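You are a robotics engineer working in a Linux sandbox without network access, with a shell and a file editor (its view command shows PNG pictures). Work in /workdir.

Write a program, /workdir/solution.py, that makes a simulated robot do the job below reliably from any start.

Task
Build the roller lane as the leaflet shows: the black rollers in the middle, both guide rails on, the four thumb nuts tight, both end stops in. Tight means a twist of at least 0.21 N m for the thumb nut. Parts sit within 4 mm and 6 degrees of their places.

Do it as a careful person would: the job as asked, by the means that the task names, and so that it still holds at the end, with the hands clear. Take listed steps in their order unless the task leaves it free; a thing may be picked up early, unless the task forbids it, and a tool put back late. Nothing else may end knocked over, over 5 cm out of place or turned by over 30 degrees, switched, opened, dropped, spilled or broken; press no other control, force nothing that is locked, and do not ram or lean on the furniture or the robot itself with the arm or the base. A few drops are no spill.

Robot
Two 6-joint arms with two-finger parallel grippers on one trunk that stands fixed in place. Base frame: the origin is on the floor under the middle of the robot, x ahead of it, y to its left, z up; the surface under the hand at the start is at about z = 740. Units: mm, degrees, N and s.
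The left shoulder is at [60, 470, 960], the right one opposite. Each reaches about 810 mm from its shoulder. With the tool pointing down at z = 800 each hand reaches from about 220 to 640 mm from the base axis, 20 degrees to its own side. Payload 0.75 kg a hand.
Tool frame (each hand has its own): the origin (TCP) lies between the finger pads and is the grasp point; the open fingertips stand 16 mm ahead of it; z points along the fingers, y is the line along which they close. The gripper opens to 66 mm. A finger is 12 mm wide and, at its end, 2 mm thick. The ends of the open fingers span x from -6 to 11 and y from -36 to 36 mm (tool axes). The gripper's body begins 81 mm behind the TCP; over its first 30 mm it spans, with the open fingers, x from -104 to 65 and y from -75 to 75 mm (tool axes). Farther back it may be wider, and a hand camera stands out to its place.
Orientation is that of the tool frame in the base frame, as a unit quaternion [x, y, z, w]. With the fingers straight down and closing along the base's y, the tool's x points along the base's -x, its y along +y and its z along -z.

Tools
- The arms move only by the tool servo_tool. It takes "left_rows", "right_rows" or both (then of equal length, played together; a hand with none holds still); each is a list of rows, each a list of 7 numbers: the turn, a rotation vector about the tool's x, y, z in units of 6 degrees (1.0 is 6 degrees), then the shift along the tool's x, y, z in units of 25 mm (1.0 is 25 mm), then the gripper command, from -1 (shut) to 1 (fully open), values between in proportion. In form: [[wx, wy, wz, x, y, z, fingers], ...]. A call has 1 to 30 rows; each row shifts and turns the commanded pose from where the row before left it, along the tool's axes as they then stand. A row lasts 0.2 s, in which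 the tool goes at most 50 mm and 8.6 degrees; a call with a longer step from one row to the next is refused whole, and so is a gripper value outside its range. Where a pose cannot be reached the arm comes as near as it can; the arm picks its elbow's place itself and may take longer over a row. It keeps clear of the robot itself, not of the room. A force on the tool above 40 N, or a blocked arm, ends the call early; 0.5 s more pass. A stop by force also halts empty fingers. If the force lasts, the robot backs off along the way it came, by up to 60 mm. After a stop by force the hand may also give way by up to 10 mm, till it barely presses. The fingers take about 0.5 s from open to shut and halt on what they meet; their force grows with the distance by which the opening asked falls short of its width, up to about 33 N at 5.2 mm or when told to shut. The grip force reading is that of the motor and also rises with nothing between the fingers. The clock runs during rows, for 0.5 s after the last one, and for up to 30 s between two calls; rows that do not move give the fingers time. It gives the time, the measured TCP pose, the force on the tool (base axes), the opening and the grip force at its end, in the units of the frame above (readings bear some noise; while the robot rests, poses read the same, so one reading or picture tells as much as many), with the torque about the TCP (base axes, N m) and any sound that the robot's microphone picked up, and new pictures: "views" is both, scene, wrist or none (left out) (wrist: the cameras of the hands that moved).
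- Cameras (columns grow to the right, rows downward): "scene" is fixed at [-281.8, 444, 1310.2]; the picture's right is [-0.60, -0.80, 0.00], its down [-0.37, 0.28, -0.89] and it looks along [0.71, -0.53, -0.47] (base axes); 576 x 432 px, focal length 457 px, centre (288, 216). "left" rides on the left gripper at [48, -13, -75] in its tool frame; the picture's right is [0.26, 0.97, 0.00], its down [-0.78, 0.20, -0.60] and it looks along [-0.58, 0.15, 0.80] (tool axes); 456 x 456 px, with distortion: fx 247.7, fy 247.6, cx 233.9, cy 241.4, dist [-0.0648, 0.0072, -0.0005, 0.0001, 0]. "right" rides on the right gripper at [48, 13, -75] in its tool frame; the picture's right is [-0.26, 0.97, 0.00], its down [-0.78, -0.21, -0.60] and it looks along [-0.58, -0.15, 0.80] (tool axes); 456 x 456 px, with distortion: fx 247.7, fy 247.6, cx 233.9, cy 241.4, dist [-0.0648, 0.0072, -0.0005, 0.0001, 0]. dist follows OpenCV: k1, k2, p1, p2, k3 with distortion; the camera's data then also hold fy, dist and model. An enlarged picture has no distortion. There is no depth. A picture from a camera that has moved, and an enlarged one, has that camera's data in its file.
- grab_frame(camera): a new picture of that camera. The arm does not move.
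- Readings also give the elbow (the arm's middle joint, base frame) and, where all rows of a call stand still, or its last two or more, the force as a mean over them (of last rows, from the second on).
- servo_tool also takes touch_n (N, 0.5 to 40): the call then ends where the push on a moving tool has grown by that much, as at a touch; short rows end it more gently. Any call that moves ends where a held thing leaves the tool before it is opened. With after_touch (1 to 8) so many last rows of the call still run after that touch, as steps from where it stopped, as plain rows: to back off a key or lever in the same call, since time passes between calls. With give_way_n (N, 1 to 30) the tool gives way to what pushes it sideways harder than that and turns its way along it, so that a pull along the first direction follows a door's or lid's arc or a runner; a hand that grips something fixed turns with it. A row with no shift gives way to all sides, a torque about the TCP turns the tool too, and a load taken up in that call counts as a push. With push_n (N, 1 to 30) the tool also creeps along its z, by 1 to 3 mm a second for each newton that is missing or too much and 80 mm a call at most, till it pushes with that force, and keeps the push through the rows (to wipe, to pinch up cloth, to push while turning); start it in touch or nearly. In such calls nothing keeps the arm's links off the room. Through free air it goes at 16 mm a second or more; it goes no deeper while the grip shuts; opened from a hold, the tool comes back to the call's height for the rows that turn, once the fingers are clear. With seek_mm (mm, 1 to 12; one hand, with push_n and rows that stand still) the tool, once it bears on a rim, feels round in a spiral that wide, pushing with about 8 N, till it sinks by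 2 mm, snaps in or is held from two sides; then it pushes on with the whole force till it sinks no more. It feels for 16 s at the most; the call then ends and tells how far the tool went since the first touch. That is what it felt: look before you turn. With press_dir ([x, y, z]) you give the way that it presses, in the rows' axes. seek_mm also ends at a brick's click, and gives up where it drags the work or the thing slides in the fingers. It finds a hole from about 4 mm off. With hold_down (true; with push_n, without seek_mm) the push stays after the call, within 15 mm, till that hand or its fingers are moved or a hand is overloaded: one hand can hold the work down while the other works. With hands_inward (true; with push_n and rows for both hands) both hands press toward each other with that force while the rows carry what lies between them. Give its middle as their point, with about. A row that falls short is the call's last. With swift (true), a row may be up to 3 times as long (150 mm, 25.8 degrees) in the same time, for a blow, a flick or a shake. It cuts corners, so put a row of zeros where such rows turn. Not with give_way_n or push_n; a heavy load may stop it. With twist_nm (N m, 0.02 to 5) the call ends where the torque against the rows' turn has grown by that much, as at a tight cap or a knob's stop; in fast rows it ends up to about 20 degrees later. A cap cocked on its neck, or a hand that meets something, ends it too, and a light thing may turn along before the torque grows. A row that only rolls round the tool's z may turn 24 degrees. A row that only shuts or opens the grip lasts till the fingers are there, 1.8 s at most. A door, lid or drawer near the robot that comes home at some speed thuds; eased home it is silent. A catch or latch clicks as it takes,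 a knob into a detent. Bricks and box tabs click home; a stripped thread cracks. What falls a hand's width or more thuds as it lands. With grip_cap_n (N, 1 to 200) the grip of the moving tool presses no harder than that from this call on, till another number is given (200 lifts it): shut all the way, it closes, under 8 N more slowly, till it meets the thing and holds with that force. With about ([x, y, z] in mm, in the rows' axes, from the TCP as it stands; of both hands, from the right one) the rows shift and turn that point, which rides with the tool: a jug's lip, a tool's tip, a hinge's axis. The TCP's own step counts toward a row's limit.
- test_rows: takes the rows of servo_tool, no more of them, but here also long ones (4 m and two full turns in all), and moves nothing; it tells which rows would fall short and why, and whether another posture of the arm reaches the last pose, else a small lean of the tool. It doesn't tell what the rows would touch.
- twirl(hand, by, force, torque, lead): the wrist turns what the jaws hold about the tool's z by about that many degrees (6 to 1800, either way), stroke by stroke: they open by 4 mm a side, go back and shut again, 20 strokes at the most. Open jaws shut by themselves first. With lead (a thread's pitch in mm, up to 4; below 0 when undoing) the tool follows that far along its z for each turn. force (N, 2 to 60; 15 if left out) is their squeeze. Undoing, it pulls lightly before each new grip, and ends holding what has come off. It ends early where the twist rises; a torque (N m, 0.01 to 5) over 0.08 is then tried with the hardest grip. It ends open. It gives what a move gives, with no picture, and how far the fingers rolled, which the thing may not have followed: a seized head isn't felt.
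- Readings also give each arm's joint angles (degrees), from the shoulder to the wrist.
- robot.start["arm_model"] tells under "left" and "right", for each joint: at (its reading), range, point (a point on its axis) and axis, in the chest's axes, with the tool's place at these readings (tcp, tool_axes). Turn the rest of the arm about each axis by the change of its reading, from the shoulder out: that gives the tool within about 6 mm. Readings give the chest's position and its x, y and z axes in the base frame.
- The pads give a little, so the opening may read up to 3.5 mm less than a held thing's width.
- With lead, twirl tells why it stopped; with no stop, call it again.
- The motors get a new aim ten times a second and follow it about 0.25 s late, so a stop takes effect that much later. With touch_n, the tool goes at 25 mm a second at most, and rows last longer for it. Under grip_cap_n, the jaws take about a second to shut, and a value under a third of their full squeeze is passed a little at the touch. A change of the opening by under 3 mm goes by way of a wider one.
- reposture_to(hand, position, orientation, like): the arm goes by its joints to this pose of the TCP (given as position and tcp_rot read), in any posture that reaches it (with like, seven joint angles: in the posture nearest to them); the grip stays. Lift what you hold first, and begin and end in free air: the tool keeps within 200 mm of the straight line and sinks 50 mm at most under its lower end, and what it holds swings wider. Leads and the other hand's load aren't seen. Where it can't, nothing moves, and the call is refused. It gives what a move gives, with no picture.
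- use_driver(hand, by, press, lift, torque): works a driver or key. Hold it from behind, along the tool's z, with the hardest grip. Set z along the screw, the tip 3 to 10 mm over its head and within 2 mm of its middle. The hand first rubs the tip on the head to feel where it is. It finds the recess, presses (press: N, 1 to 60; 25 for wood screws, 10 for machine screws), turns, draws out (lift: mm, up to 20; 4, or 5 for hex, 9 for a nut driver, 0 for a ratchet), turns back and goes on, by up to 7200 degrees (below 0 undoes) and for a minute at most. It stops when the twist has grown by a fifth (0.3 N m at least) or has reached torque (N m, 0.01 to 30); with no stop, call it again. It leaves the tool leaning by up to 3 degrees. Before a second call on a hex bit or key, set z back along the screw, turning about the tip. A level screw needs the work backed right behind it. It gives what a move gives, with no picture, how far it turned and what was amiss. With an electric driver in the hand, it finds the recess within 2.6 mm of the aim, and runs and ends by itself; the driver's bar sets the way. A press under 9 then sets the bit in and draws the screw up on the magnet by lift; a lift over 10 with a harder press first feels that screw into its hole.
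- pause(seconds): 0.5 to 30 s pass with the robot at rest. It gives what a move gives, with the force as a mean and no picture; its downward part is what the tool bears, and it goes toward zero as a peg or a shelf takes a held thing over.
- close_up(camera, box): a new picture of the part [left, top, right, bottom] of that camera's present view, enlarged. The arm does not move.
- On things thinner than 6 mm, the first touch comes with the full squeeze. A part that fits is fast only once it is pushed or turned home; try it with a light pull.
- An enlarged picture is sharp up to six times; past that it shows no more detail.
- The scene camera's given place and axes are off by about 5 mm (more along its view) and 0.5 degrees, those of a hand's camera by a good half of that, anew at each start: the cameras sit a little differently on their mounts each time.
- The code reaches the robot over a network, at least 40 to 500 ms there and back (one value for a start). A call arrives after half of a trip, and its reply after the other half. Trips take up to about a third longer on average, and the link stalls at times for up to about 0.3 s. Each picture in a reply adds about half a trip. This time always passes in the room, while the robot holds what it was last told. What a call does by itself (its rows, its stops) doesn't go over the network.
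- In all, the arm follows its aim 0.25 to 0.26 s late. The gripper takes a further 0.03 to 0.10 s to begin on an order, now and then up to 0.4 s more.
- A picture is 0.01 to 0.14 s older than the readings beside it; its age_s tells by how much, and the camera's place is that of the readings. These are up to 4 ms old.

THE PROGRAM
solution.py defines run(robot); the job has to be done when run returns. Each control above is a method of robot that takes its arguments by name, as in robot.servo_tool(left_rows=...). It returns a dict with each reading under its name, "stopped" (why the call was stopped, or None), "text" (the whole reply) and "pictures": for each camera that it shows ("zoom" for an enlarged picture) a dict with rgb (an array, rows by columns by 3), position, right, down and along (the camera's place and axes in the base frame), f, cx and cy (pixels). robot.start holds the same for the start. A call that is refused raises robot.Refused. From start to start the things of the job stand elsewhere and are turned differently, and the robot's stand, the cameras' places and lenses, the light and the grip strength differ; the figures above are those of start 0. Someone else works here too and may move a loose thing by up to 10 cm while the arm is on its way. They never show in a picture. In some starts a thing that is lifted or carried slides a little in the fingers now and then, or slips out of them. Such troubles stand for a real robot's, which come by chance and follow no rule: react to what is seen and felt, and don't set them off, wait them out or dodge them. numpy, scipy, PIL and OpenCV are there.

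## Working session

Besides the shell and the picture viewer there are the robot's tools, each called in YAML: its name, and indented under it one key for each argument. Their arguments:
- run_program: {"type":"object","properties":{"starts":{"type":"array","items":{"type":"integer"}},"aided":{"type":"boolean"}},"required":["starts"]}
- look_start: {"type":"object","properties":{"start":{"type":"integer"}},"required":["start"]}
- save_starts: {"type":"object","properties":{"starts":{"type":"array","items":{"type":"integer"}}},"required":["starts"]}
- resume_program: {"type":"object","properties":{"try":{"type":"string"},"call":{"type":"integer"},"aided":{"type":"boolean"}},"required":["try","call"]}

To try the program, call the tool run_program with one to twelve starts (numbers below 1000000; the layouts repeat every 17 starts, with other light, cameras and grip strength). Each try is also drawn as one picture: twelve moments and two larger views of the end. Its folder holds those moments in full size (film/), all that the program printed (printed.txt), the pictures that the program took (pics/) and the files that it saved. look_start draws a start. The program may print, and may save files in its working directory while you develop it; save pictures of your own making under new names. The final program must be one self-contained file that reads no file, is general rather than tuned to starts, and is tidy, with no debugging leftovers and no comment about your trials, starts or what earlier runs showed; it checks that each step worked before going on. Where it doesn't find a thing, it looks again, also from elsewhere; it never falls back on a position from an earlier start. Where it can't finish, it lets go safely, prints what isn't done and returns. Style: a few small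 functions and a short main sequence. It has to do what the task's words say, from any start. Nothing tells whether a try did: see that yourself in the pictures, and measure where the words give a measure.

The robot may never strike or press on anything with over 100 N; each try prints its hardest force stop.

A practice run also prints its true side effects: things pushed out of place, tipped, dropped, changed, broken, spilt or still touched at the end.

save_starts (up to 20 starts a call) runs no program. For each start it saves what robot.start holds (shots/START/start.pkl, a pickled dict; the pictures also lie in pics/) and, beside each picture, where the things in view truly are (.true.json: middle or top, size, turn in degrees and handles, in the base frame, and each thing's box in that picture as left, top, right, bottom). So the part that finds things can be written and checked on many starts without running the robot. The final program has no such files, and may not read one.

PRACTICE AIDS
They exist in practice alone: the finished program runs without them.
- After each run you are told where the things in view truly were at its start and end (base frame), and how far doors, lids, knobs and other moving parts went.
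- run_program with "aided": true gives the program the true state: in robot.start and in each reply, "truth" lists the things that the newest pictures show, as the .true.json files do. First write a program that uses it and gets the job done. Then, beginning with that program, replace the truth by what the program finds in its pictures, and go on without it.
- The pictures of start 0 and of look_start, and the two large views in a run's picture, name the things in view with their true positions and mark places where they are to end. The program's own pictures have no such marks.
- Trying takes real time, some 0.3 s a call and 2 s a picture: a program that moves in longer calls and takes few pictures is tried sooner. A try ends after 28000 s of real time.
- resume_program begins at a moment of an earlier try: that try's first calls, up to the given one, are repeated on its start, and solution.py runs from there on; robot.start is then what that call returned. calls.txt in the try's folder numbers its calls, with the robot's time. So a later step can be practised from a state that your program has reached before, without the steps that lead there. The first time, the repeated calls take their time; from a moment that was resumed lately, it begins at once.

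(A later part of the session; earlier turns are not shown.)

run_program:
  starts: [607,612,613,614,615,616,621,623,624,626,627,628]
  aided: true

```text
start 607: the program ran to its end; ended at 1851 s after 977 calls; force stops 0; side effects: none; picture: runs/046_start607/film.png
truly, at the start (base frame, mm): short steel roller middle [278.0, 335.0, 771.0], turned 180.0 degrees; short rubber roller middle [434.0, 335.0, 771.0], turned 180.0 degrees; short rubber roller middle [512.0, 335.0, 771.0], turned 180.0 degrees; short steel roller middle [356.0, 335.0, 771.0], turned 180.0 degrees; guide rail middle [236.0, 5.0, 758.0], turned -86.0 degrees; guide rail middle [298.0, 39.0, 758.0], turned -90.0 degrees; end stop middle [452.0, -340.0, 786.0], turned 0.0 degrees; end stop middle [508.0, -340.0, 786.0], turned 0.0 degrees; thumb nut middle [281.0, -201.0, 749.0], turned 89.0 degrees; thumb nut middle [461.0, -28.0, 749.0], turned -153.0 degrees; thumb nut middle [345.0, -435.0, 749.0], turned -132.0 degrees; thumb nut middle [398.0, -210.0, 749.0], turned 89.0 degrees; leaflet middle [716.0, -118.0, 873.0], turned -99.0 degrees
truly, at the end (base frame, mm): short steel roller middle [446.0, -113.0, 794.0], turned -90.0 degrees; short rubber roller middle [445.0, -38.0, 794.0], turned -90.0 degrees; short rubber roller middle [445.0, 37.0, 794.0], turned 90.0 degrees; short steel roller middle [446.0, 113.0, 794.0], turned -90.0 degrees; guide rail middle [356.0, -1.0, 818.0], turned -90.0 degrees; guide rail middle [536.0, 1.0, 818.0], turned -90.0 degrees; end stop middle [445.0, 189.0, 794.0], turned -90.0 degrees; end stop middle [446.0, -190.0, 794.0], turned -90.0 degrees; thumb nut middle [535.0, -150.0, 813.0], turned -66.0 degrees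; thumb nut middle [535.0, 150.0, 813.0], turned -112.0 degrees; thumb nut middle [355.0, -150.0, 813.0], turned -163.0 degrees; thumb nut middle [355.0, 150.0, 813.0], turned 160.0 degrees
The roller lane is built.

start 612: the program ran to its end; ended at 2105 s after 1024 calls; force stops 0; side effects: none; picture: runs/046_start612/film.png
truly, at the start (base frame, mm): short steel roller middle [328.0, 285.0, 771.0], turned 180.0 degrees; short rubber roller middle [484.0, 285.0, 771.0], turned 180.0 degrees; short rubber roller middle [562.0, 285.0, 771.0], turned 180.0 degrees; short steel roller middle [406.0, 285.0, 771.0], turned 180.0 degrees; guide rail middle [264.0, -154.0, 758.0], turned -90.0 degrees; guide rail middle [347.0, -10.0, 758.0], turned -93.0 degrees; end stop middle [502.0, -390.0, 786.0], turned 0.0 degrees; end stop middle [558.0, -390.0, 786.0], turned 0.0 degrees; thumb nut middle [350.0, -248.0, 749.0], turned 61.0 degrees; thumb nut middle [345.0, -313.0, 755.0], turned -93.0 degrees; thumb nut middle [347.0, -362.0, 755.0], turned -176.0 degrees; thumb nut middle [289.0, -458.0, 749.0], turned -155.0 degrees
truly, at the end (base frame, mm): short steel roller middle [495.0, 62.0, 794.0], turned 90.0 degrees; short rubber roller middle [494.0, -88.0, 794.0], turned -90.0 degrees; short rubber roller middle [495.0, -12.0, 794.0], turned -90.0 degrees; short steel roller middle [495.0, -163.0, 794.0], turned 90.0 degrees; guide rail middle [405.0, -51.0, 818.0], turned -90.0 degrees; guide rail middle [584.0, -50.0, 818.0], turned -90.0 degrees; end stop middle [496.0, 140.0, 794.0], turned 90.0 degrees; end stop middle [495.0, -239.0, 794.0], turned -90.0 degrees; thumb nut middle [405.0, 100.0, 813.0], turned 99.0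 degrees; thumb nut middle [405.0, -200.0, 813.0], turned -121.0 degrees; thumb nut middle [585.0, -200.0, 813.0], turned 36.0 degrees; thumb nut middle [585.0, 100.0, 813.0], turned 141.0 degrees
The roller lane is built.

start 613: the program ran to its end; ended at 2209 s after 1193 calls; force stops 0; side effects: none; picture: runs/046_start613/film.png
truly, at the start (base frame, mm): short steel roller middle [428.0, 285.0, 771.0], turned 180.0 degrees; short rubber roller middle [584.0, 285.0, 771.0], turned 180.0 degrees; short rubber roller middle [662.0, 285.0, 771.0], turned 180.0 degrees; short steel roller middle [506.0, 285.0, 771.0], turned 180.0 degrees; guide rail middle [383.0, -40.0, 758.0], turned -93.0 degrees; guide rail middle [453.0, -74.0, 758.0], turned -87.0 degrees; end stop middle [602.0, -390.0, 786.0], turned 0.0 degrees; end stop middle [658.0, -390.0, 786.0], turned 0.0 degrees; thumb nut middle [384.0, -428.0, 749.0], turned 161.0 degrees; thumb nut middle [401.0, -523.0, 749.0], turned -93.0 degrees; thumb nut middle [373.0, -269.0, 749.0], turned -75.0 degrees; thumb nut middle [454.0, -281.0, 749.0], turned -3.0 degrees
truly, at the end (base frame, mm): short steel roller middle [596.0, 62.0, 794.0], turned -90.0 degrees; short rubber roller middle [593.0, -87.0, 794.0], turned 90.0 degrees; short rubber roller middle [595.0, -13.0, 794.0], turned -90.0 degrees; short steel roller middle [596.0, -162.0, 794.0], turned 90.0 degrees; guide rail middle [684.0, -51.0, 818.0], turned -90.0 degrees; guide rail middle [506.0, -51.0, 818.0], turned -90.0 degrees; end stop middle [596.0, 139.0, 794.0], turned 90.0 degrees; end stop middle [601.0, -388.0, 786.0], turned 0.0 degrees; thumb nut middle [685.0, 100.0, 813.0], turned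 -13.0 degrees; thumb nut middle [505.0, 100.0, 813.0], turned 176.0 degrees; thumb nut middle [505.0, -200.0, 813.0], turned -163.0 degrees
Stopped: the stop is not seen in the fingers
Not done: right end stop

start 614: the program ran to its end; ended at 1903 s after 1066 calls; force stops 0; side effects: none; picture: runs/046_start614/film.png
truly, at the start (base frame, mm): short steel roller middle [378.0, 235.0, 771.0], turned -180.0 degrees; short rubber roller middle [534.0, 235.0, 771.0], turned -180.0 degrees; short rubber roller middle [612.0, 235.0, 771.0], turned -180.0 degrees; short steel roller middle [456.0, 235.0, 771.0], turned -180.0 degrees; guide rail middle [311.0, -87.0, 758.0], turned -91.0 degrees; guide rail middle [398.0, -148.0, 758.0], turned -89.0 degrees; end stop middle [552.0, -440.0, 786.0], turned 0.0 degrees; end stop middle [608.0, -440.0, 786.0], turned 0.0 degrees; thumb nut middle [318.0, -468.0, 749.0], turned 94.0 degrees; thumb nut middle [404.0, -392.0, 755.0], turned -155.0 degrees; thumb nut middle [476.0, -508.0, 749.0], turned -67.0 degrees; thumb nut middle [306.0, -339.0, 749.0], turned 67.0 degrees
truly, at the end (base frame, mm): short steel roller middle [545.0, 12.0, 794.0], turned -90.0 degrees; short rubber roller middle [546.0, -137.0, 794.0], turned 90.0 degrees; short rubber roller middle [546.0, -63.0, 794.0], turned -90.0 degrees; short steel roller middle [547.0, -212.0, 794.0], turned 90.0 degrees; guide rail middle [456.0, -99.0, 818.0], turned -90.0 degrees; guide rail middle [635.0, -100.0, 818.0], turned -90.0 degrees; end stop middle [545.0, 90.0, 794.0], turned 90.0 degrees; end stop middle [544.0, -289.0, 794.0], turned -90.0 degrees; thumb nut middle [635.0, 50.0, 813.0], turned -46.0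 degrees; thumb nut middle [635.0, -250.0, 813.0], turned 88.0 degrees; thumb nut middle [455.0, 50.0, 813.0], turned -153.0 degrees; thumb nut middle [455.0, -250.0, 813.0], turned -75.0 degrees
The roller lane is built.

start 615: the program ran to its end; ended at 2092 s after 1059 calls; force stops 0; side effects: none; picture: runs/046_start615/film.png
truly, at the start (base frame, mm): short steel roller middle [428.0, 285.0, 771.0], turned 180.0 degrees; short rubber roller middle [584.0, 285.0, 771.0], turned 180.0 degrees; short rubber roller middle [662.0, 285.0, 771.0], turned 180.0 degrees; short steel roller middle [506.0, 285.0, 771.0], turned 180.0 degrees; guide rail middle [375.0, -9.0, 758.0], turned -88.0 degrees; guide rail middle [438.0, -40.0, 758.0], turned -90.0 degrees; end stop middle [602.0, -390.0, 786.0], turned 0.0 degrees; end stop middle [658.0, -390.0, 786.0], turned 0.0 degrees; thumb nut middle [427.0, -429.0, 750.0], turned 72.0 degrees; thumb nut middle [387.0, -487.0, 749.0], turned 6.0 degrees; thumb nut middle [367.0, -393.0, 749.0], turned 129.0 degrees; thumb nut middle [371.0, -229.0, 749.0], turned -174.0 degrees
truly, at the end (base frame, mm): short steel roller middle [595.0, 62.0, 794.0], turned -90.0 degrees; short rubber roller middle [594.0, -88.0, 794.0], turned 90.0 degrees; short rubber roller middle [595.0, -13.0, 794.0], turned -90.0 degrees; short steel roller middle [593.0, -163.0, 794.0], turned 90.0 degrees; guide rail middle [505.0, -49.0, 818.0], turned -90.0 degrees; guide rail middle [684.0, -50.0, 818.0], turned -90.0 degrees; end stop middle [596.0, 139.0, 794.0], turned 90.0 degrees; end stop middle [596.0, -240.0, 794.0], turned -90.0 degrees; thumb nut middle [505.0, 100.0, 813.0], turned 26.0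 degrees; thumb nut middle [685.0, -200.0, 813.0], turned -104.0 degrees; thumb nut middle [505.0, -200.0, 813.0], turned -3.0 degrees; thumb nut middle [685.0, 100.0, 813.0], turned 164.0 degrees
The roller lane is built.

start 616: the program ran to its end; ended at 2117 s after 990 calls; force stops 0; side effects: none; picture: runs/046_start616/film.png
truly, at the start (base frame, mm): short steel roller middle [378.0, 285.0, 771.0], turned 180.0 degrees; short rubber roller middle [534.0, 285.0, 771.0], turned 180.0 degrees; short rubber roller middle [612.0, 285.0, 771.0], turned 180.0 degrees; short steel roller middle [456.0, 285.0, 771.0], turned 180.0 degrees; guide rail middle [324.0, -13.0, 758.0], turned -86.0 degrees; guide rail middle [402.0, -10.0, 758.0], turned -89.0 degrees; end stop middle [552.0, -390.0, 786.0], turned 0.0 degrees; end stop middle [608.0, -390.0, 786.0], turned 0.0 degrees; thumb nut middle [346.0, -221.0, 749.0], turned 175.0 degrees; thumb nut middle [445.0, -506.0, 749.0], turned -55.0 degrees; thumb nut middle [309.0, -378.0, 749.0], turned 74.0 degrees; thumb nut middle [415.0, -353.0, 755.0], turned 119.0 degrees
truly, at the end (base frame, mm): short steel roller middle [545.0, 62.0, 794.0], turned -90.0 degrees; short rubber roller middle [544.0, -88.0, 794.0], turned 90.0 degrees; short rubber roller middle [545.0, -12.0, 794.0], turned -90.0 degrees; short steel roller middle [544.0, -163.0, 794.0], turned 90.0 degrees; guide rail middle [634.0, -49.0, 818.0], turned -90.0 degrees; guide rail middle [454.0, -50.0, 818.0], turned -90.0 degrees; end stop middle [545.0, 139.0, 794.0], turned 90.0 degrees; end stop middle [546.0, -240.0, 794.0], turned 90.0 degrees; thumb nut middle [635.0, 100.0, 813.0], turned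 -61.0 degrees; thumb nut middle [635.0, -200.0, 813.0], turned 31.0 degrees; thumb nut middle [455.0, 100.0, 813.0], turned 163.0 degrees; thumb nut middle [455.0, -200.0, 813.0], turned 147.0 degrees
The roller lane is built.

start 621: the program ran to its end; ended at 2075 s after 983 calls; force stops 0; side effects: none; picture: runs/046_start621/film.png
truly, at the start (base frame, mm): short steel roller middle [328.0, 285.0, 771.0], turned -180.0 degrees; short rubber roller middle [484.0, 285.0, 771.0], turned -180.0 degrees; short rubber roller middle [562.0, 285.0, 771.0], turned -180.0 degrees; short steel roller middle [406.0, 285.0, 771.0], turned -180.0 degrees; guide rail middle [279.0, 3.0, 758.0], turned -86.0 degrees; guide rail middle [337.0, -10.0, 758.0], turned -93.0 degrees; end stop middle [502.0, -390.0, 786.0], turned 0.0 degrees; end stop middle [558.0, -390.0, 786.0], turned 0.0 degrees; thumb nut middle [346.0, -328.0, 756.0], turned -37.0 degrees; thumb nut middle [308.0, -244.0, 749.0], turned -171.0 degrees; thumb nut middle [268.0, -366.0, 749.0], turned 80.0 degrees; thumb nut middle [261.0, -310.0, 749.0], turned -4.0 degrees; leaflet middle [754.0, 81.0, 873.0], turned -74.0 degrees
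truly, at the end (base frame, mm): short steel roller middle [495.0, 63.0, 794.0], turned -90.0 degrees; short rubber roller middle [496.0, -88.0, 794.0], turned -90.0 degrees; short rubber roller middle [494.0, -12.0, 794.0], turned -90.0 degrees; short steel roller middle [496.0, -162.0, 794.0], turned -90.0 degrees; guide rail middle [405.0, -51.0, 818.0], turned -90.0 degrees; guide rail middle [585.0, -50.0, 818.0], turned -90.0 degrees; end stop middle [495.0, 139.0, 794.0], turned 90.0 degrees; end stop middle [496.0, -240.0, 794.0], turned -90.0 degrees; thumb nut middle [585.0, 100.0, 813.0], turned 166.0 degrees; thumb nut middle [585.0, -200.0, 813.0], turned 28.0 degrees; thumb nut middle [405.0, 100.0, 813.0], turned -18.0 degrees; thumb nut middle [405.0, -200.0, 813.0], turned 178.0 degrees
The roller lane is built.

start 623: the program ran to its end; ended at 1786 s after 961 calls; force stops 0; side effects: none; picture: runs/046_start623/film.png
truly, at the start (base frame, mm): short steel roller middle [328.0, 285.0, 771.0], turned -180.0 degrees; short rubber roller middle [484.0, 285.0, 771.0], turned -180.0 degrees; short rubber roller middle [562.0, 285.0, 771.0], turned -180.0 degrees; short steel roller middle [406.0, 285.0, 771.0], turned -180.0 degrees; guide rail middle [278.0, -35.0, 758.0], turned -92.0 degrees; guide rail middle [341.0, -44.0, 758.0], turned -87.0 degrees; end stop middle [502.0, -390.0, 786.0], turned 0.0 degrees; end stop middle [558.0, -390.0, 786.0], turned 0.0 degrees; thumb nut middle [381.0, -522.0, 749.0], turned -143.0 degrees; thumb nut middle [362.0, -358.0, 755.0], turned -4.0 degrees; thumb nut middle [277.0, -366.0, 749.0], turned -161.0 degrees; thumb nut middle [295.0, -253.0, 749.0], turned -42.0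 degrees
truly, at the end (base frame, mm): short steel roller middle [496.0, 63.0, 794.0], turned -90.0 degrees; short rubber roller middle [497.0, -87.0, 794.0], turned -90.0 degrees; short rubber roller middle [496.0, -12.0, 794.0], turned -90.0 degrees; short steel roller middle [495.0, -162.0, 794.0], turned -90.0 degrees; guide rail middle [406.0, -50.0, 818.0], turned -90.0 degrees; guide rail middle [585.0, -50.0, 818.0], turned -90.0 degrees; end stop middle [496.0, 139.0, 794.0], turned 90.0 degrees; end stop middle [495.0, -239.0, 794.0], turned -90.0 degrees; thumb nut middle [405.0, 100.0, 813.0], turned 128.0 degrees; thumb nut middle [405.0, -200.0, 813.0], turned -28.0 degrees; thumb nut middle [585.0, -200.0, 813.0], turned 46.0 degrees; thumb nut middle [585.0, 100.0, 813.0], turned -46.0 degrees
The roller lane is built.

start 624: the program ran to its end; ended at 1788 s after 1014 calls; force stops 0; side effects: none; picture: runs/046_start624/film.png
truly, at the start (base frame, mm): short steel roller middle [278.0, 335.0, 771.0], turned 180.0 degrees; short rubber roller middle [434.0, 335.0, 771.0], turned 180.0 degrees; short rubber roller middle [512.0, 335.0, 771.0], turned 180.0 degrees; short steel roller middle [356.0, 335.0, 771.0], turned 180.0 degrees; guide rail middle [236.0, 5.0, 758.0], turned -86.0 degrees; guide rail middle [298.0, 39.0, 758.0], turned -90.0 degrees; end stop middle [452.0, -340.0, 786.0], turned 0.0 degrees; end stop middle [508.0, -340.0, 786.0], turned 0.0 degrees; thumb nut middle [281.0, -201.0, 749.0], turned 89.0 degrees; thumb nut middle [461.0, -28.0, 749.0], turned -153.0 degrees; thumb nut middle [345.0, -435.0, 749.0], turned -132.0 degrees; thumb nut middle [398.0, -210.0, 749.0], turned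 89.0 degrees; leaflet middle [716.0, -118.0, 873.0], turned -99.0 degrees
truly, at the end (base frame, mm): short steel roller middle [445.0, -112.0, 794.0], turned -90.0 degrees; short rubber roller middle [444.0, -38.0, 794.0], turned -90.0 degrees; short rubber roller middle [445.0, 37.0, 794.0], turned 90.0 degrees; short steel roller middle [445.0, 112.0, 794.0], turned 90.0 degrees; guide rail middle [355.0, 1.0, 818.0], turned -90.0 degrees; guide rail middle [536.0, 0.0, 818.0], turned -90.0 degrees; end stop middle [444.0, 190.0, 794.0], turned -90.0 degrees; end stop middle [446.0, -190.0, 794.0], turned -90.0 degrees; thumb nut middle [355.0, -150.0, 813.0], turned 122.0 degrees; thumb nut middle [535.0, -150.0, 813.0], turned 34.0 degrees; thumb nut middle [355.0, 150.0, 813.0], turned 156.0 degrees; thumb nut middle [535.0, 150.0, 813.0], turned 79.0 degrees
The roller lane is built.

start 626: the program ran to its end; ended at 1742 s after 913 calls; force stops 0; side effects: none; picture: runs/046_start626/film.png
truly, at the start (base frame, mm): short steel roller middle [278.0, 435.0, 771.0], turned -180.0 degrees; short rubber roller middle [434.0, 435.0, 771.0], turned -180.0 degrees; short rubber roller middle [512.0, 435.0, 771.0], turned -180.0 degrees; short steel roller middle [356.0, 435.0, 771.0], turned -180.0 degrees; guide rail middle [222.0, -4.0, 758.0], turned -93.0 degrees; guide rail middle [301.0, 115.0, 758.0], turned 94.0 degrees; end stop middle [452.0, -240.0, 786.0], turned 0.0 degrees; end stop middle [508.0, -240.0, 786.0], turned 0.0 degrees; thumb nut middle [331.0, -221.0, 755.0], turned -85.0 degrees; thumb nut middle [319.0, -312.0, 749.0], turned 33.0 degrees; thumb nut middle [297.0, -102.0, 749.0], turned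 50.0 degrees; thumb nut middle [209.0, -223.0, 749.0], turned 37.0 degrees
truly, at the end (base frame, mm): short steel roller middle [445.0, 212.0, 794.0], turned 90.0 degrees; short rubber roller middle [445.0, 62.0, 794.0], turned 90.0 degrees; short rubber roller middle [446.0, 137.0, 794.0], turned 90.0 degrees; short steel roller middle [446.0, -12.0, 794.0], turned -90.0 degrees; guide rail middle [355.0, 100.0, 818.0], turned -90.0 degrees; guide rail middle [535.0, 101.0, 818.0], turned 90.0 degrees; end stop middle [445.0, 290.0, 794.0], turned -90.0 degrees; end stop middle [445.0, -89.0, 794.0], turned -90.0 degrees; thumb nut middle [535.0, -50.0, 813.0], turned 144.0 degrees; thumb nut middle [355.0, -50.0, 813.0], turned -40.0 degrees; thumb nut middle [535.0, 250.0, 813.0], turned 103.0 degrees; thumb nut middle [355.0, 250.0, 813.0], turned -125.0 degrees
The roller lane is built.

start 627: the program ran to its end; ended at 1816 s after 963 calls; force stops 0; side effects: none; picture: runs/046_start627/film.png
truly, at the start (base frame, mm): short steel roller middle [278.0, 335.0, 771.0], turned 180.0 degrees; short rubber roller middle [434.0, 335.0, 771.0], turned 180.0 degrees; short rubber roller middle [512.0, 335.0, 771.0], turned 180.0 degrees; short steel roller middle [356.0, 335.0, 771.0], turned 180.0 degrees; guide rail middle [221.0, 53.0, 758.0], turned 90.0 degrees; guide rail middle [278.0, 9.0, 758.0], turned -92.0 degrees; end stop middle [452.0, -340.0, 786.0], turned 0.0 degrees; end stop middle [508.0, -340.0, 786.0], turned 0.0 degrees; thumb nut middle [305.0, -208.0, 749.0], turned -100.0 degrees; thumb nut middle [481.0, -81.0, 749.0], turned 3.0 degrees; thumb nut middle [299.0, -465.0, 749.0], turned 65.0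 degrees; thumb nut middle [319.0, -311.0, 755.0], turned -97.0 degrees
truly, at the end (base frame, mm): short steel roller middle [446.0, 113.0, 794.0], turned -90.0 degrees; short rubber roller middle [444.0, -38.0, 794.0], turned -90.0 degrees; short rubber roller middle [445.0, 37.0, 794.0], turned 90.0 degrees; short steel roller middle [445.0, -112.0, 794.0], turned -90.0 degrees; guide rail middle [356.0, -1.0, 818.0], turned 90.0 degrees; guide rail middle [536.0, 0.0, 818.0], turned -90.0 degrees; end stop middle [445.0, 190.0, 794.0], turned -90.0 degrees; end stop middle [446.0, -189.0, 794.0], turned -90.0 degrees; thumb nut middle [355.0, 150.0, 813.0], turned -37.0 degrees; thumb nut middle [535.0, 150.0, 813.0], turned -51.0 degrees; thumb nut middle [355.0, -150.0, 813.0], turned -70.0 degrees; thumb nut middle [535.0, -150.0, 813.0], turned 131.0 degrees
The roller lane is built.

start 628: the program ran to its end; ended at 1658 s after 914 calls; force stops 0; side effects: none; picture: runs/046_start628/film.png
truly, at the start (base frame, mm): short steel roller middle [278.0, 335.0, 771.0], turned 180.0 degrees; short rubber roller middle [434.0, 335.0, 771.0], turned 180.0 degrees; short rubber roller middle [512.0, 335.0, 771.0], turned 180.0 degrees; short steel roller middle [356.0, 335.0, 771.0], turned 180.0 degrees; guide rail middle [214.0, -46.0, 758.0], turned -90.0 degrees; guide rail middle [269.0, 10.0, 758.0], turned -94.0 degrees; end stop middle [452.0, -340.0, 786.0], turned 0.0 degrees; end stop middle [508.0, -340.0, 786.0], turned 0.0 degrees; thumb nut middle [224.0, -379.0, 749.0], turned 150.0 degrees; thumb nut middle [344.0, -299.0, 755.0], turned -118.0 degrees; thumb nut middle [262.0, -196.0, 749.0], turned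 25.0 degrees; thumb nut middle [290.0, -312.0, 755.0], turned 159.0 degrees; leaflet middle [692.0, 8.0, 873.0], turned -85.0 degrees
truly, at the end (base frame, mm): short steel roller middle [446.0, -112.0, 794.0], turned -90.0 degrees; short rubber roller middle [446.0, -37.0, 794.0], turned -90.0 degrees; short rubber roller middle [446.0, 37.0, 794.0], turned 90.0 degrees; short steel roller middle [445.0, 112.0, 794.0], turned 90.0 degrees; guide rail middle [355.0, -1.0, 818.0], turned -90.0 degrees; guide rail middle [536.0, 0.0, 818.0], turned -90.0 degrees; end stop middle [446.0, 189.0, 794.0], turned -90.0 degrees; end stop middle [446.0, -190.0, 794.0], turned -90.0 degrees; thumb nut middle [355.0, 150.0, 813.0], turned 40.0 degrees; thumb nut middle [535.0, 150.0, 813.0], turned 112.0 degrees; thumb nut middle [355.0, -150.0, 813.0], turned 32.0 degrees; thumb nut middle [535.0, -150.0, 813.0], turned 13.0 degrees
The roller lane is built.
```

```bash
cd /workdir; for d in runs/046_*; do echo "== $d"; grep -E "TROUBLE|STOP|CRASH" $d/trace.txt | cut -c1-170; done; grep -n "MOVE.*stop" runs/046_start613/trace.txt | head; awk '/MOVE.*stop/{f=1} f' runs/046_start613/trace.txt | grep -v "down " | cut -c1-230 | tail -90
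```

```text
== runs/046_start607
TROUBLE things are not where they were call 36
== runs/046_start612
   STOP 50 servo_tool stopped in row 18 (left hand): the held thing left the tool; the commanded pose is now the measured one
TROUBLE the left arm was stopped on its way call 52
TROUBLE things are not where they were call 617
== runs/046_start613
TROUBLE things are not where they were call 293
TROUBLE the stop is not seen in the fingers call 1042
TROUBLE the stop is not seen in the fingers call 1053
TROUBLE the stop is not seen in the fingers call 1062
TROUBLE the stop is not seen in the fingers call 1071
TROUBLE the stop is not seen in the fingers call 1080
TROUBLE the stop is not seen in the fingers call 1089
TROUBLE the stop is not seen in the fingers call 1099
TROUBLE the stop is not seen in the fingers call 1108
TROUBLE the stop is not seen in the fingers call 1118
TROUBLE the stop is not seen in the fingers call 1127
TROUBLE the stop does not go in call 1160
== runs/046_start614
TROUBLE things are not where they were call 253
== runs/046_start615
== runs/046_start616
== runs/046_start621
TROUBLE things are not where they were call 435
== runs/046_start623
== runs/046_start624
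TROUBLE things are not where they were call 263
== runs/046_start626
== runs/046_start627
TROUBLE the left hand was stopped call 284
== runs/046_start628
510:MOVE right stop [ 604.29 -430.09  745.  ] -> hand [-162.29   89.99   99.  ] cost 2.25 grip -33.86 36.00 tilt 0.00 call 947
517:MOVE left stop [435.79  -1.12 841.5 ] -> left end stop [  0.  190.   12.5] cost 0.25 grip 35.00 -15.00 tilt 0.00 call 962
556:MOVE right stop [ 660.29 -430.09  745.  ] -> right end stop [   0.  -190.    12.5] cost 2.79 grip -0.17 15.00 tilt 0.00 call 1022
571:MOVE right stop [ 596.49 -279.76  814.  ] -> right end stop [   0.  -190.    12.5] cost 0.00 grip 0.26 15.04 tilt 0.00 call 1042
581:MOVE right stop [ 597.67 -280.26  815.35] -> right end stop [   0.  -190.    12.5] cost 0.24 grip 0.51 15.06 tilt 0.00 call 1053
592:MOVE right stop [ 598.41 -280.    817.14] -> right end stop [   0.  -190.    12.5] cost 0.62 grip 0.65 15.06 tilt 0.00 call 1062
602:MOVE right stop [ 598.87 -280.22  818.43] -> right end stop [   0.  -190.    12.5] cost 0.94 grip 0.57 15.03 tilt 0.00 call 1071
611:MOVE right stop [ 599.07 -279.95  818.9 ] -> right end stop [   0.  -190.    12.5] cost 0.32 grip 0.56 14.99 tilt 0.00 call 1080
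621:MOVE right stop [ 599.21 -280.17  819.42] -> right end stop [   0.  -190.    12.5] cost 0.90 grip 0.52 14.98 tilt 0.00 call 1089
631:MOVE right stop [ 599.59 -280.15  819.82] -> right end stop [   0.  -190.    12.5] cost 0.28 grip 0.51 14.96 tilt 0.00 call 1099
TROUBLE the stop is not seen in the fingers call 1062
MOVE right stop [ 598.41 -280.    817.14] -> right end stop [   0.  -190.    12.5] cost 0.62 grip 0.65 15.06 tilt 0.00 call 1062
travel left 26 0.00 [ 0.1  -0.28  0.1   0.03  0.03  0.14]
travel right 3 0.00 [-0.11 -0.26 -0.18  0.09  0.05 -0.1 ]
travel left 22 0.00 [-0.12 -0.5   0.66  0.45 -0.48 -0.21]
locate stop [-0.93  1.52 -6.57  0.45  0.54 -0.06] [[0.49 91] [0.13 86] [0.17 156]]
  hunted [-10.21   0.23 -12.76  -1.77  12.14  -1.97] [[0.70 89] [0.05 95] [0.10 156]]
  hunted [-26.35   0.07  -9.67  -2.26  29.8   -4.94] [[0.67 75] [0.05 74] [0.05 145]]
   lengthwise [[stop -30]]
  hunted [ 23.16  -8.09 -17.68 -12.01 -24.48   7.03] [[0.17 96] [0.05 79] [0.05 158]]
TROUBLE the stop is not seen in the fingers call 1071
MOVE right stop [ 598.87 -280.22  818.43] -> right end stop [   0.  -190.    12.5] cost 0.94 grip 0.57 15.03 tilt 0.00 call 1071
travel left 22 0.00 [ 0.1   0.23 -0.16  0.01  0.05  0.21]
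travel right 3 0.00 [-0.11 -0.39 -0.01  0.12 -0.14 -0.1 ]
travel left 22 0.00 [-0.05 -0.39  0.55  0.5  -0.13 -0.42]
locate stop [-1.41  1.37 -6.11  0.05  0.9  -0.09] [[0.50 92] [0.13 163] [0.18 158]]
  hunted [  9.96   1.14  -8.74  -0.66 -12.73   0.69] [[0.73 93] [0.04 174] [0.05 164]]
  hunted [ 14.56  -2.58  -4.66  -5.06 -16.15  -2.6 ] [[0.19 90] [0.02 175] [0.05 173]]
  hunted [-17.08  -3.75  -2.11  -5.63  23.02  -3.43] [[0.79 71] [0.06 151] [0.03 147]]
TROUBLE the stop is not seen in the fingers call 1080
MOVE right stop [ 599.07 -279.95  818.9 ] -> right end stop [   0.  -190.    12.5] cost 0.32 grip 0.56 14.99 tilt 0.00 call 1080
travel left 22 0.00 [ 0.18  0.59 -0.52  0.14  0.15  0.05]
travel right 3 0.00 [-0.12 -0.44 -0.01  0.15 -0.14 -0.12]
travel left 22 0.00 [ 0.11  0.07 -0.06  0.39  0.16  0.12]
locate stop [-1.51  1.56 -5.13  0.58  1.22 -0.11] [[0.51 91] [0.06 81] [0.15 149]]
   lengthwise [[stop -17]]
  hunted [-19.33   2.34   5.27  -3.91  17.11  -0.54] [[0.95 129] [0.02 66] [0.01 136]]
  hunted [ 16.19  -1.97 -13.69  -3.28 -10.56   2.06] [[0.51 92] [0.06 85] [0.11 151]]
  hunted [-22.57 -14.26 -60.84  -4.6   71.43 -10.24] [[0.16 76] [0.00 61] [0.00 77]]
TROUBLE the stop is not seen in the fingers call 1089
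MOVE right stop [ 599.21 -280.17  819.42] -> right end stop [   0.  -190.    12.5] cost 0.90 grip 0.52 14.98 tilt 0.00 call 1089
travel left 22 0.00 [-0.03  0.13  0.04 -0.01 -0.12 -0.09]
travel right 3 0.00 [-0.15 -0.45 -0.09  0.16 -0.07 -0.17]
travel left 22 0.00 [-0.17  0.29 -0.63  0.65  0.19 -0.48]
locate stop [-1.83  1.53 -6.35  0.61  1.59 -0.15] [[0.50 92] [0.09 81] [0.16 152]]
  hunted [ -9.25  -0.66 -13.02  -3.95  11.44   1.2 ] [[0.33 92] [0.07 87] [0.11 147]]
  hunted [-21.24   0.54 -21.18  -1.92  21.12  -1.11] [[0.69 93] [0.14 74] [0.10 142]]
   lengthwise [[stop -30]]
  hunted [ 19.31  -6.31 -18.8  -11.95 -19.69   9.44] [[0.08 98] [0.08 75] [0.05 164]]
TROUBLE the stop is not seen in the fingers call 1099
MOVE right stop [ 599.59 -280.15  819.82] -> right end stop [   0.  -190.    12.5] cost 0.28 grip 0.51 14.96 tilt 0.00 call 1099
travel left 22 0.00 [ 0.01  0.19 -0.02  0.2  -0.16  0.2 ]
travel right 3 0.00 [-0.16 -0.5  -0.06  0.1  -0.15 -0.17]
travel left 22 0.00 [-0.03  0.1   0.03  0.24  0.08 -0.15]
locate stop [-2.2   1.73 -4.4  -1.94  0.85  0.  ] [[1.00 89] [0.11 157] [0.16 148]]
  hunted [ 10.66  -1.75  -8.48  -0.72 -11.58  -2.64] [[0.22 91] [0.04 173] [0.09 165]]
  hunted [-17.53  -1.17  -3.03  -3.15  22.95  -5.09] [[0.61 72] [0.05 148] [0.03 144]]
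  hunted [-14.93  -2.56  -7.88  -2.17  20.01  -6.76] [[0.20 129] [0.07 149] [0.03 148]]
TROUBLE the stop is not seen in the fingers call 1108
MOVE right stop [ 599.91 -280.28  820.08] -> holder [   7. -340.    5.] cost 0.00 grip 0.56 14.97 tilt 0.00 call 1108
travel left 22 0.00 [-0.14  0.2   0.    0.01 -0.2   0.04]
travel right 22 0.00 [ 0.1   0.1   0.05 -0.24  0.05  0.21]
travel left 26 0.00 [-0.09 -0.29  0.33 -0.1   0.12  0.22]
locate stop [ 1.56 -0.38 -0.68 -0.8  -0.53  0.11] [[0.00 47] [0.27 131] [0.22 143]]
  hunted [ -9.62  -1.4  -10.43  -3.3    9.77  -1.25] [[0.71 62] [0.35 139] [0.19 126]]
  hunted [12.05 -0.05 -0.42 -8.21  9.48  4.7 ] [[0.11 119] [0.03 126] [0.23 139]]
  hunted [ 35.92  -2.04 -12.79 -13.23  -6.51   9.41] [[0.07 87] [0.02 123] [0.10 126]]
TROUBLE the stop is not seen in the fingers call 1118
MOVE right stop [ 602.99 -430.69  775.41] -> holder [   7. -340.    5.] cost 0.00 grip 0.44 15.01 tilt 0.00 call 1118
travel left 26 0.00 [ 0.17 -0.03  0.33 -0.1  -0.41  0.04]
travel right 3 0.00 [-0.08  0.45 -0.2  -0.01  0.47 -0.08]
travel left 26 0.00 [-0.09  0.02 -0.03  0.14  0.32 -0.05]
locate stop [ 3.22 -1.22  1.84 -1.41 -2.47 -0.05] [[0.30 66] [0.25 128] [0.19 138]]
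  hunted [14.2  -0.65 -3.83 -7.68  6.69  4.35] [[0.18 92] [0.04 127] [0.30 137]]
  hunted [12.18 -2.69 -2.74 -9.    7.93  4.4 ] [[0.13 115] [0.08 124] [0.23 141]]
   lengthwise [[stop 22]]
  hunted [ 44.48  -2.4  -13.81 -12.25  -5.86   8.17] [[0.12 56] [0.07 110] [0.15 126]]
TROUBLE the stop is not seen in the fingers call 1127
MOVE right stop [ 600.89 -430.46  772.63] -> holder [   7. -340.    5.] cost 0.43 grip 0.59 15.11 tilt 0.00 call 1127
travel left 26 0.00 [ 0.05  0.31 -0.13 -0.02 -0.15  0.16]
travel right 3 0.00 [ 0.11  0.58 -0.09 -0.18  0.54 -0.04]
travel left 26 0.00 [-0.16 -0.19  0.2   0.72  0.29 -0.81]
locate stop [ 2.71 -0.39 -7.74 -0.35 -0.68 -0.09] [[0.00 92] [0.42 134] [0.22 143]]
  hunted [ -0.57  -4.21 -16.41  -4.63   4.96  -0.42] [[1.00 45] [0.65 106] [0.48 110]]
  hunted [13.31 -1.73 -4.47 -8.18  6.58  4.  ] [[0.16 107] [0.04 128] [0.28 138]]
   lengthwise [[stop 21]]
  hunted [ 73.9   11.03  12.02 -12.71 -15.49  12.86] [[0.05 37] [0.01 102] [0.09 127]]
in hand [err [-0.92  2.58  7.18] true [   5. -339.   49.] 0.00 2]
TROUBLE the stop does not go in call 1160
MOVE right stop [ 596.53 -434.89  805.54] -> holder [   7. -340.    5.] cost 0.32 grip -6.74 20.11 tilt 0.00 call 1161
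travel left 26 0.00 [-0.39  0.15 -0.11  0.2  -0.04 -0.51]
travel right 4 0.00 [ 0.01  0.19 -0.56 -0.19  0.28 -0.12]
travel left 24 0.00 [ 0.04 -0.08 -0.11  0.28  0.31  0.09]
locate stop [-6.37  3.7  -5.28  3.73 -0.25  0.42] [[1.00 82] [0.91 69] [0.93 103]]
in hand [err [ 0.81 -1.65 -0.5 ] true [   5. -345.   71.] 0.00 4]
locate stop [ 0.55  0.08 -0.84 -0.11 -0.17  0.06] [[0.96 78] [0.96 48] [0.92 100]]
PLACED holder [0.52 -1.84 0.20] [err [ 0.84 -1.57 -0.34] true [   6. -338.   46.] 0.00 0]
travel left 24 0.00 [ 0.04 -0.19  0.11  0.05  0.2  -0.18]
travel right 17 0.00 [-0.13 -0.15  0.22 -0.02 -0.5  -0.16]
END calls 1193 cpu 81.55 MB 241
```

```bash
cd /workdir; cat src/g_find.py
```

```text
# ---------------------------------------------------------------- finding things

PROBES = {kind: probes(solids) for kind, solids in SHAPES.items()}
# Places on the table (lane axes) for the left and the right camera to look at, round by round.
LOOKS = [((-110, 190), (-130, -300)), ((-130, 40), (-110, -190)), ((0, 60), (-140, -430)),
         ((-230, 120), (-20, -80)), ((-200, 330), (-250, -230)), ((20, 260), (0, -430)), ((-60, 520), (-80, -560))]


def station_probe():
    """Points on the frame, on the stops in their holder and on the table beside the frame."""
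    sets = [probes(frame_solids(), 1.5)] + [(apply(t, PROBES["stop"][0]), PROBES["stop"][1]) for t in HOLDER]
    bare = [(x, y, 0) for x in (-45, 0, 45) for y in (-100, -50, 0, 50, 100)]
    bare += [(x, y, 0) for x in (-90, -45, 0, 45, 90) for y in (-222, 222)]
    sets += [(bare, np.zeros(len(bare), int))] * 2
    return tuple(np.concatenate(column) for column in zip(*sets))


def find_frame(cell, pictures, reach, step):
    """Where some pictures show the frame, within reach of where it is believed to be."""
    for picture in pictures:
        picture.expect(cell.left.bodies + cell.right.bodies)
    steps = np.arange(-reach, reach + 1, step)
    poses = [shifted(cell.frame.pose, [x, y, 0]) for x in steps for y in steps]
    return hunt(by_colour(pictures, *station_probe()), poses, [4, 4, 0, 0, 0, 0])


def align(cell, picture, carrier):
    """Sets a camera, or the hand that carries it, right by the frame in its picture. Tells whether that worked."""
    believed, apparent = carrier.local, find_frame(cell, [picture], 66, 6)
    best = (.55, believed)
    for yaw in (0, -5, 5):
        for x, y in ((0, 0), (0, 20), (0, -20), (15, 0), (-15, 0)):
            if best[0] < .72:
                carrier.local = cell.frame.pose @ inv(apparent @ pose([x, y, 0], turn(Z, yaw))) @ believed
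                wanted = [cell.frame, cell.stands, *cell.on(cell.frame)]
                share, count = agreement(fit([picture], cell.bodies(), wanted, [carrier], 8, 24, [believed])[0])
                best = max(best, (share * (count > 100), carrier.local), key=lambda b: b[0])
    carrier.local = best[1]
    trace("align", best[0], gap(believed, best[1]))  #dbg
    return best[1] is not believed


def align_hand(arm, picture):
    """Finds by the fingers how a hand's camera sits, and by the frame where the hand truly is."""
    cell = arm.cell
    fit([picture], cell.bodies(), arm.fingers, [arm.camera])
    return align(cell, picture, arm.tool) and bool(cell.measure([picture]))


def find_station(cell):
    """Finds the frame with its stands, and sets the cameras and both hands right by it."""
    cameras = {"scene": cell.scene_camera, "left": cell.left.camera, "right": cell.right.camera}
    pictures = [Picture(cell.robot.start["pictures"][name], camera) for name, camera in cameras.items()]
    cell.frame.local = find_frame(cell, pictures, 240, 12)
    for kind, places in (("stop", HOLDER), ("steel", RACK)):
        for place in places:
            cell.add(kind, cell.frame.pose @ place, cell.frame)
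    aligned = [align_hand(arm, picture) for arm, picture in zip(cell.arms, pictures[1:])]
    for arm in cell.arms:
        arm.anchor()
        park(arm)
    if align(cell, cell.picture(), cell.scene_camera):
        cell.scene_camera.cov = spread(1, .1)
    for arm, done in zip(cell.arms, aligned):
        for near, slope in ((330, 65), (400, 50), (280, 80), (350, 35)):
            look_at(arm, apply(cell.frame.pose, [[0, arm.side * 110, BAR_TOP]]), near, slope)
            arm.set_fingers(28)
            done = align_hand(arm, cell.picture(arm))
            arm.width = OPEN
            park(arm)
            if done:
                break
        else:
            raise Trouble(f"the {arm.name} camera does not find the frame")


def sort_rollers(cell):
    """Tells the black rollers in the rack from the steel ones."""
    rollers = [p for p in cell.parts if p.kind == "steel"]
    look_at(cell.left, np.array([p.position for p in rollers]) + ROLLER_RADIUS * Z, 300, 65)
    picture = cell.picture(cell.left)
    picture.expect(cell.left.bodies + cell.right.bodies)
    dark = by_colour([picture], *probes(SHAPES["black"][:1], 12))(np.array([p.pose for p in rollers]))
    trace("dark", dark)  #dbg
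    for k in np.argsort(-dark)[:COUNTS["black"]]:
        rollers[k].kind, rollers[k].solids = "black", SHAPES["black"]
    cell.measure([picture])


def shown(edges, part, least=.55):
    share, count = agreement(edges, part)
    return share > least and share * count >= 8


def confirm(cell, pictures, parts, glimpsed=()):
    """Corrects the places of some parts and forgets those that the pictures deny."""
    for part in [*parts, *glimpsed]:
        part.cov = spread(2.5, 2.5, 1, 1, 1, 1.5)
    edges = cell.measure(pictures, [*parts, *glimpsed])
    for part in [*parts, *glimpsed]:
        share, count = agreement(edges, part)
        if count >= 12 and share < (.15 if part in glimpsed else .4):
            trace("denied", part.kind, part.position, share, count)  #dbg
            cell.forget(part)
    cell.edges = edges; show(edges, "confirm")  #dbg


def stray_spots(cell, pictures, paint, heights):
    """Places (lane axes) at some heights where the pictures show a paint that nothing known accounts for."""
    spots = [np.zeros((0, 3))]
    for picture in pictures:
        rows, columns = np.nonzero(picture.vote[paint] > .6)
        if len(rows):
            eye, rays = picture.camera.position, picture.rays(np.c_[columns, rows])
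            for far in (TABLE_Z + np.c_[heights] - eye[2]) / np.minimum(rays[:, 2], -1e-3):
                spots.append((eye + rays * far[:, None])[far < picture.distance[rows, columns] + 5])
    spots = np.unique(np.round(apply(inv(cell.frame.pose), np.vstack(spots)) / 6), axis=0) * 6
    return spots[(spots[:, :2] > [TABLE_EDGE - 10, -660]).all(1) & (spots[:, :2] < [160, 660]).all(1)]


def guesses(cell, pictures, kind):
    """Poses of a missing part, each with its odds: in a seat or a stand, and on the table in each way it can lie."""
    points, paints = PROBES[kind]
    slides = {"nut": np.c_[[0, 4, 8]] * Z, "stop": np.c_[range(-50, 51, 5)] * X}.get(kind, [0 * X])
    for seat in [seat for seat in SEATS if seat.kind == kind and seat not in cell.built] + free_stands(cell, kind):
        places = cell.frame.pose @ seat.local @ [pose(by) for by in slides]
        yield .5, places[by_colour(pictures, points, paints)(places).argmax()]
    spots = stray_spots(cell, pictures, paints[0], [14])[:, :2]
    spots = spots[::len(spots) // 250 + 1]
    floors = TRAY_Z * (np.abs(spots - TRAY) < TRAY_HALF).all(1)
    turns = np.array([pose(rotation=turn(Z, a)) for a in range(0, 360, 60 if kind == "nut" else 8)])
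    for rank, rest in enumerate(RESTS[kind] if len(spots) else []):
        poses = np.concatenate([cell.frame.pose @ pose(at) @ turns for at in np.c_[spots, floors]])
        found = hunt(by_colour(pictures, apply(rest, points), paints), poses, [4, 4, 0, 0, 0, 4])
        yield -.2 * (rank > 0 and not cell.setbacks), found @ rest


def wild_guesses(cell, pictures, kind, count=20000):
    """Likely poses of a part that has fallen, and may lie anyhow on anything."""
    (points, paints), dice, roll = PROBES[kind], cell.dice, 180 * (KINDS[kind] is not ROLLER)
    spots = apply(cell.frame.pose, stray_spots(cell, pictures, paints[0], np.arange(6, 120, 6)))
    spots = spots[np.argsort(-sum(p.support(spots, paints[0]) for p in pictures))[:len(spots) // 5]]
    coarse = fine = colour = by_colour(pictures, points, paints)
    if kind in CONTOURS:
        coarse, fine = (lambda poses, contour=by_contour(pictures, kind, paints[0], blur):
                        contour(poses) + (.1 if kind == "steel" else .3) * colour(poses) for blur in (8, 4))
    for _ in range(8 if len(spots) else 0):
        angles = np.c_[dice.uniform(-roll, roll, count), dice.laplace(0, 12, count), dice.uniform(-180, 180, count)]
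        poses = np.tile(SAME, (count, 1, 1))
        poses[:, :3, :3] = Rotation.from_euler("xyz", angles, degrees=True).as_matrix()
        on_part = dice.choice(points, count) * dice.uniform([0, 1, 1], 1, (count, 3))
        poses[:, :3, 3] = dice.choice(spots, count) - (poses[:, :3, :3] @ on_part[..., None])[..., 0]
        yield -.2, hunt(fine, [hunt(coarse, poses, [12, 5, 5, roll / 9, 5, 5])], [5, 2, 2, roll / 18, 2, 2])


def painted(pictures, part):
    """How well the pictures show the paints that a part turns toward them, from -1 to 1."""
    points = apply(part.pose, probes(part.solids, 20)[0])
    facing = lambda eye: cast([part], eye, unit(points - eye))[1]
    votes = np.concatenate([p.support(points, facing(p.camera.position)) for p in pictures])
    return votes.sum() / max(np.count_nonzero(votes), 1)


def discover(cell, pictures, kind):
    """Looks for a missing part where such parts lie and, after a setback, anywhere. Returns it if it is found."""
    for picture in pictures:
        picture.expect(cell.bodies() + [cell.bounds])
    best = (0, None)
    for source in (guesses, wild_guesses)[:1 + bool(cell.setbacks)]:
        for odds, guess in source(cell, pictures, kind) if best[0] < 1.75 else ():
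            if kind == "steel" or by_colour(pictures, *PROBES[kind])(guess[None])[0] > .2:
                part = cell.add(kind, guess)
                edges = cell.measure(pictures, [part], learn=False)
                share, count = agreement(edges, part)
                trace("   candidate", kind, odds, part.position, share, count, painted(pictures, part))  #dbg
                if shown(edges, part) and (not cell.setbacks or count > (8 if kind == "nut" else 50)):
                    best = max(best, (share + painted(pictures, part) + odds, part), key=lambda b: b[0])
                cell.parts.remove(part)
    cell.parts += [best[1]] if best[1] else []
    return best[1]


def surroundings(part):
    """Points round a part that an enlarged picture of it should take in."""
    points = apply(part.pose, KINDS[part.kind].points)
    return np.vstack([points + [x, y, z] for x in (-24, 24) for y in (-24, 24) for z in (-28, 38)])


def gather(cell, eyes, pictures, kind):
    """Finds the missing parts of a kind. After a setback, enlarged pictures tell which way up a nut lies."""
    while kind in cell.missing():
        part = discover(cell, pictures, kind)
        if part and kind == "nut" and cell.setbacks:
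            cell.parts.remove(part)
            closer = [cell.picture(eye, surroundings(part)) for eye in eyes]
            snap(cell, closer, None, "closer", kind=kind)  #dbg
            part = discover(cell, closer, kind)
        if not part:
            return


def survey(cell):
    """Looks over the table, first where a part was lost and then from ever more places, till every part is known."""
    arms = [arm for arm in cell.arms if not arm.held]
    eyes = arms + [None] * bool(cell.setbacks)
    for spots in [(spot, spot) for spot in cell.losses[-1:]] + LOOKS:
        for arm in arms:
            arm.width = OPEN
            with suppress(Trouble):
                look_at(arm, apply(cell.frame.pose, [[*spots[arm.side < 0], 20]]), 320, 65)
        pictures = [cell.picture(eye) for eye in eyes]
        confirm(cell, pictures, cell.on(None))
        for kind in cell.missing():
            gather(cell, eyes, pictures, kind)
        confirm(cell, pictures, cell.on(None))
        report(cell)  #dbg
        if not cell.missing():
            return
    raise Trouble(f"no more of these can be found: {', '.join(cell.missing())}")


def close_looks(arm, part, helped=True):
    """Pictures of a part from the hand at it, and enlarged ones from the other hand and the scene camera."""
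    others = [None] + [arm.other] * helped
    return [arm.cell.picture(arm)] + [arm.cell.picture(eye, surroundings(part)) for eye in others]


def locate(cell, pictures, part, doubt):
    """Fits a part to the pictures, hunting for it farther off if need be. Tells whether they show it."""
    believed, part.cov = part.pose, spread(*doubt)
    edges = cell.measure(pictures, [part])
    show(edges, part.kind)  #dbg
    trace("locate", part.kind, to_twist(inv(believed) @ part.pose), [agreement([e], part) for e in edges])  #dbg
    if shown(edges, part, .7):
        return True
    pictures = [e.picture for e in edges if e is edges[0] or agreement([e])[0] > .25]
    edges = cell.measure(pictures, [part], learn=False)
    results = [(agreement(edges, part)[0] * shown(edges, part, .42), part.pose)]
    for picture in pictures:
        picture.expect([b for b in cell.bodies() if b is not part])
    judge = by_outline(edges, part) if part.kind == "steel" else by_colour(pictures, *PROBES[part.kind])
    for scale in (1, 2, 4):
        part.put(hunt(judge, [believed], scale * np.array(doubt)), part.parent, part.cov)
        edges = cell.measure(pictures, [part], learn=False)
        trace("  hunted", to_twist(inv(believed) @ part.pose), [agreement([e], part) for e in edges])  #dbg
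        results.append((agreement(edges, part)[0] * shown(edges, part, .42), part.pose))
    share, where = max(results, key=lambda r: r[0])
    part.put(where if share else believed, part.parent, part.cov)
    return share > 0
```

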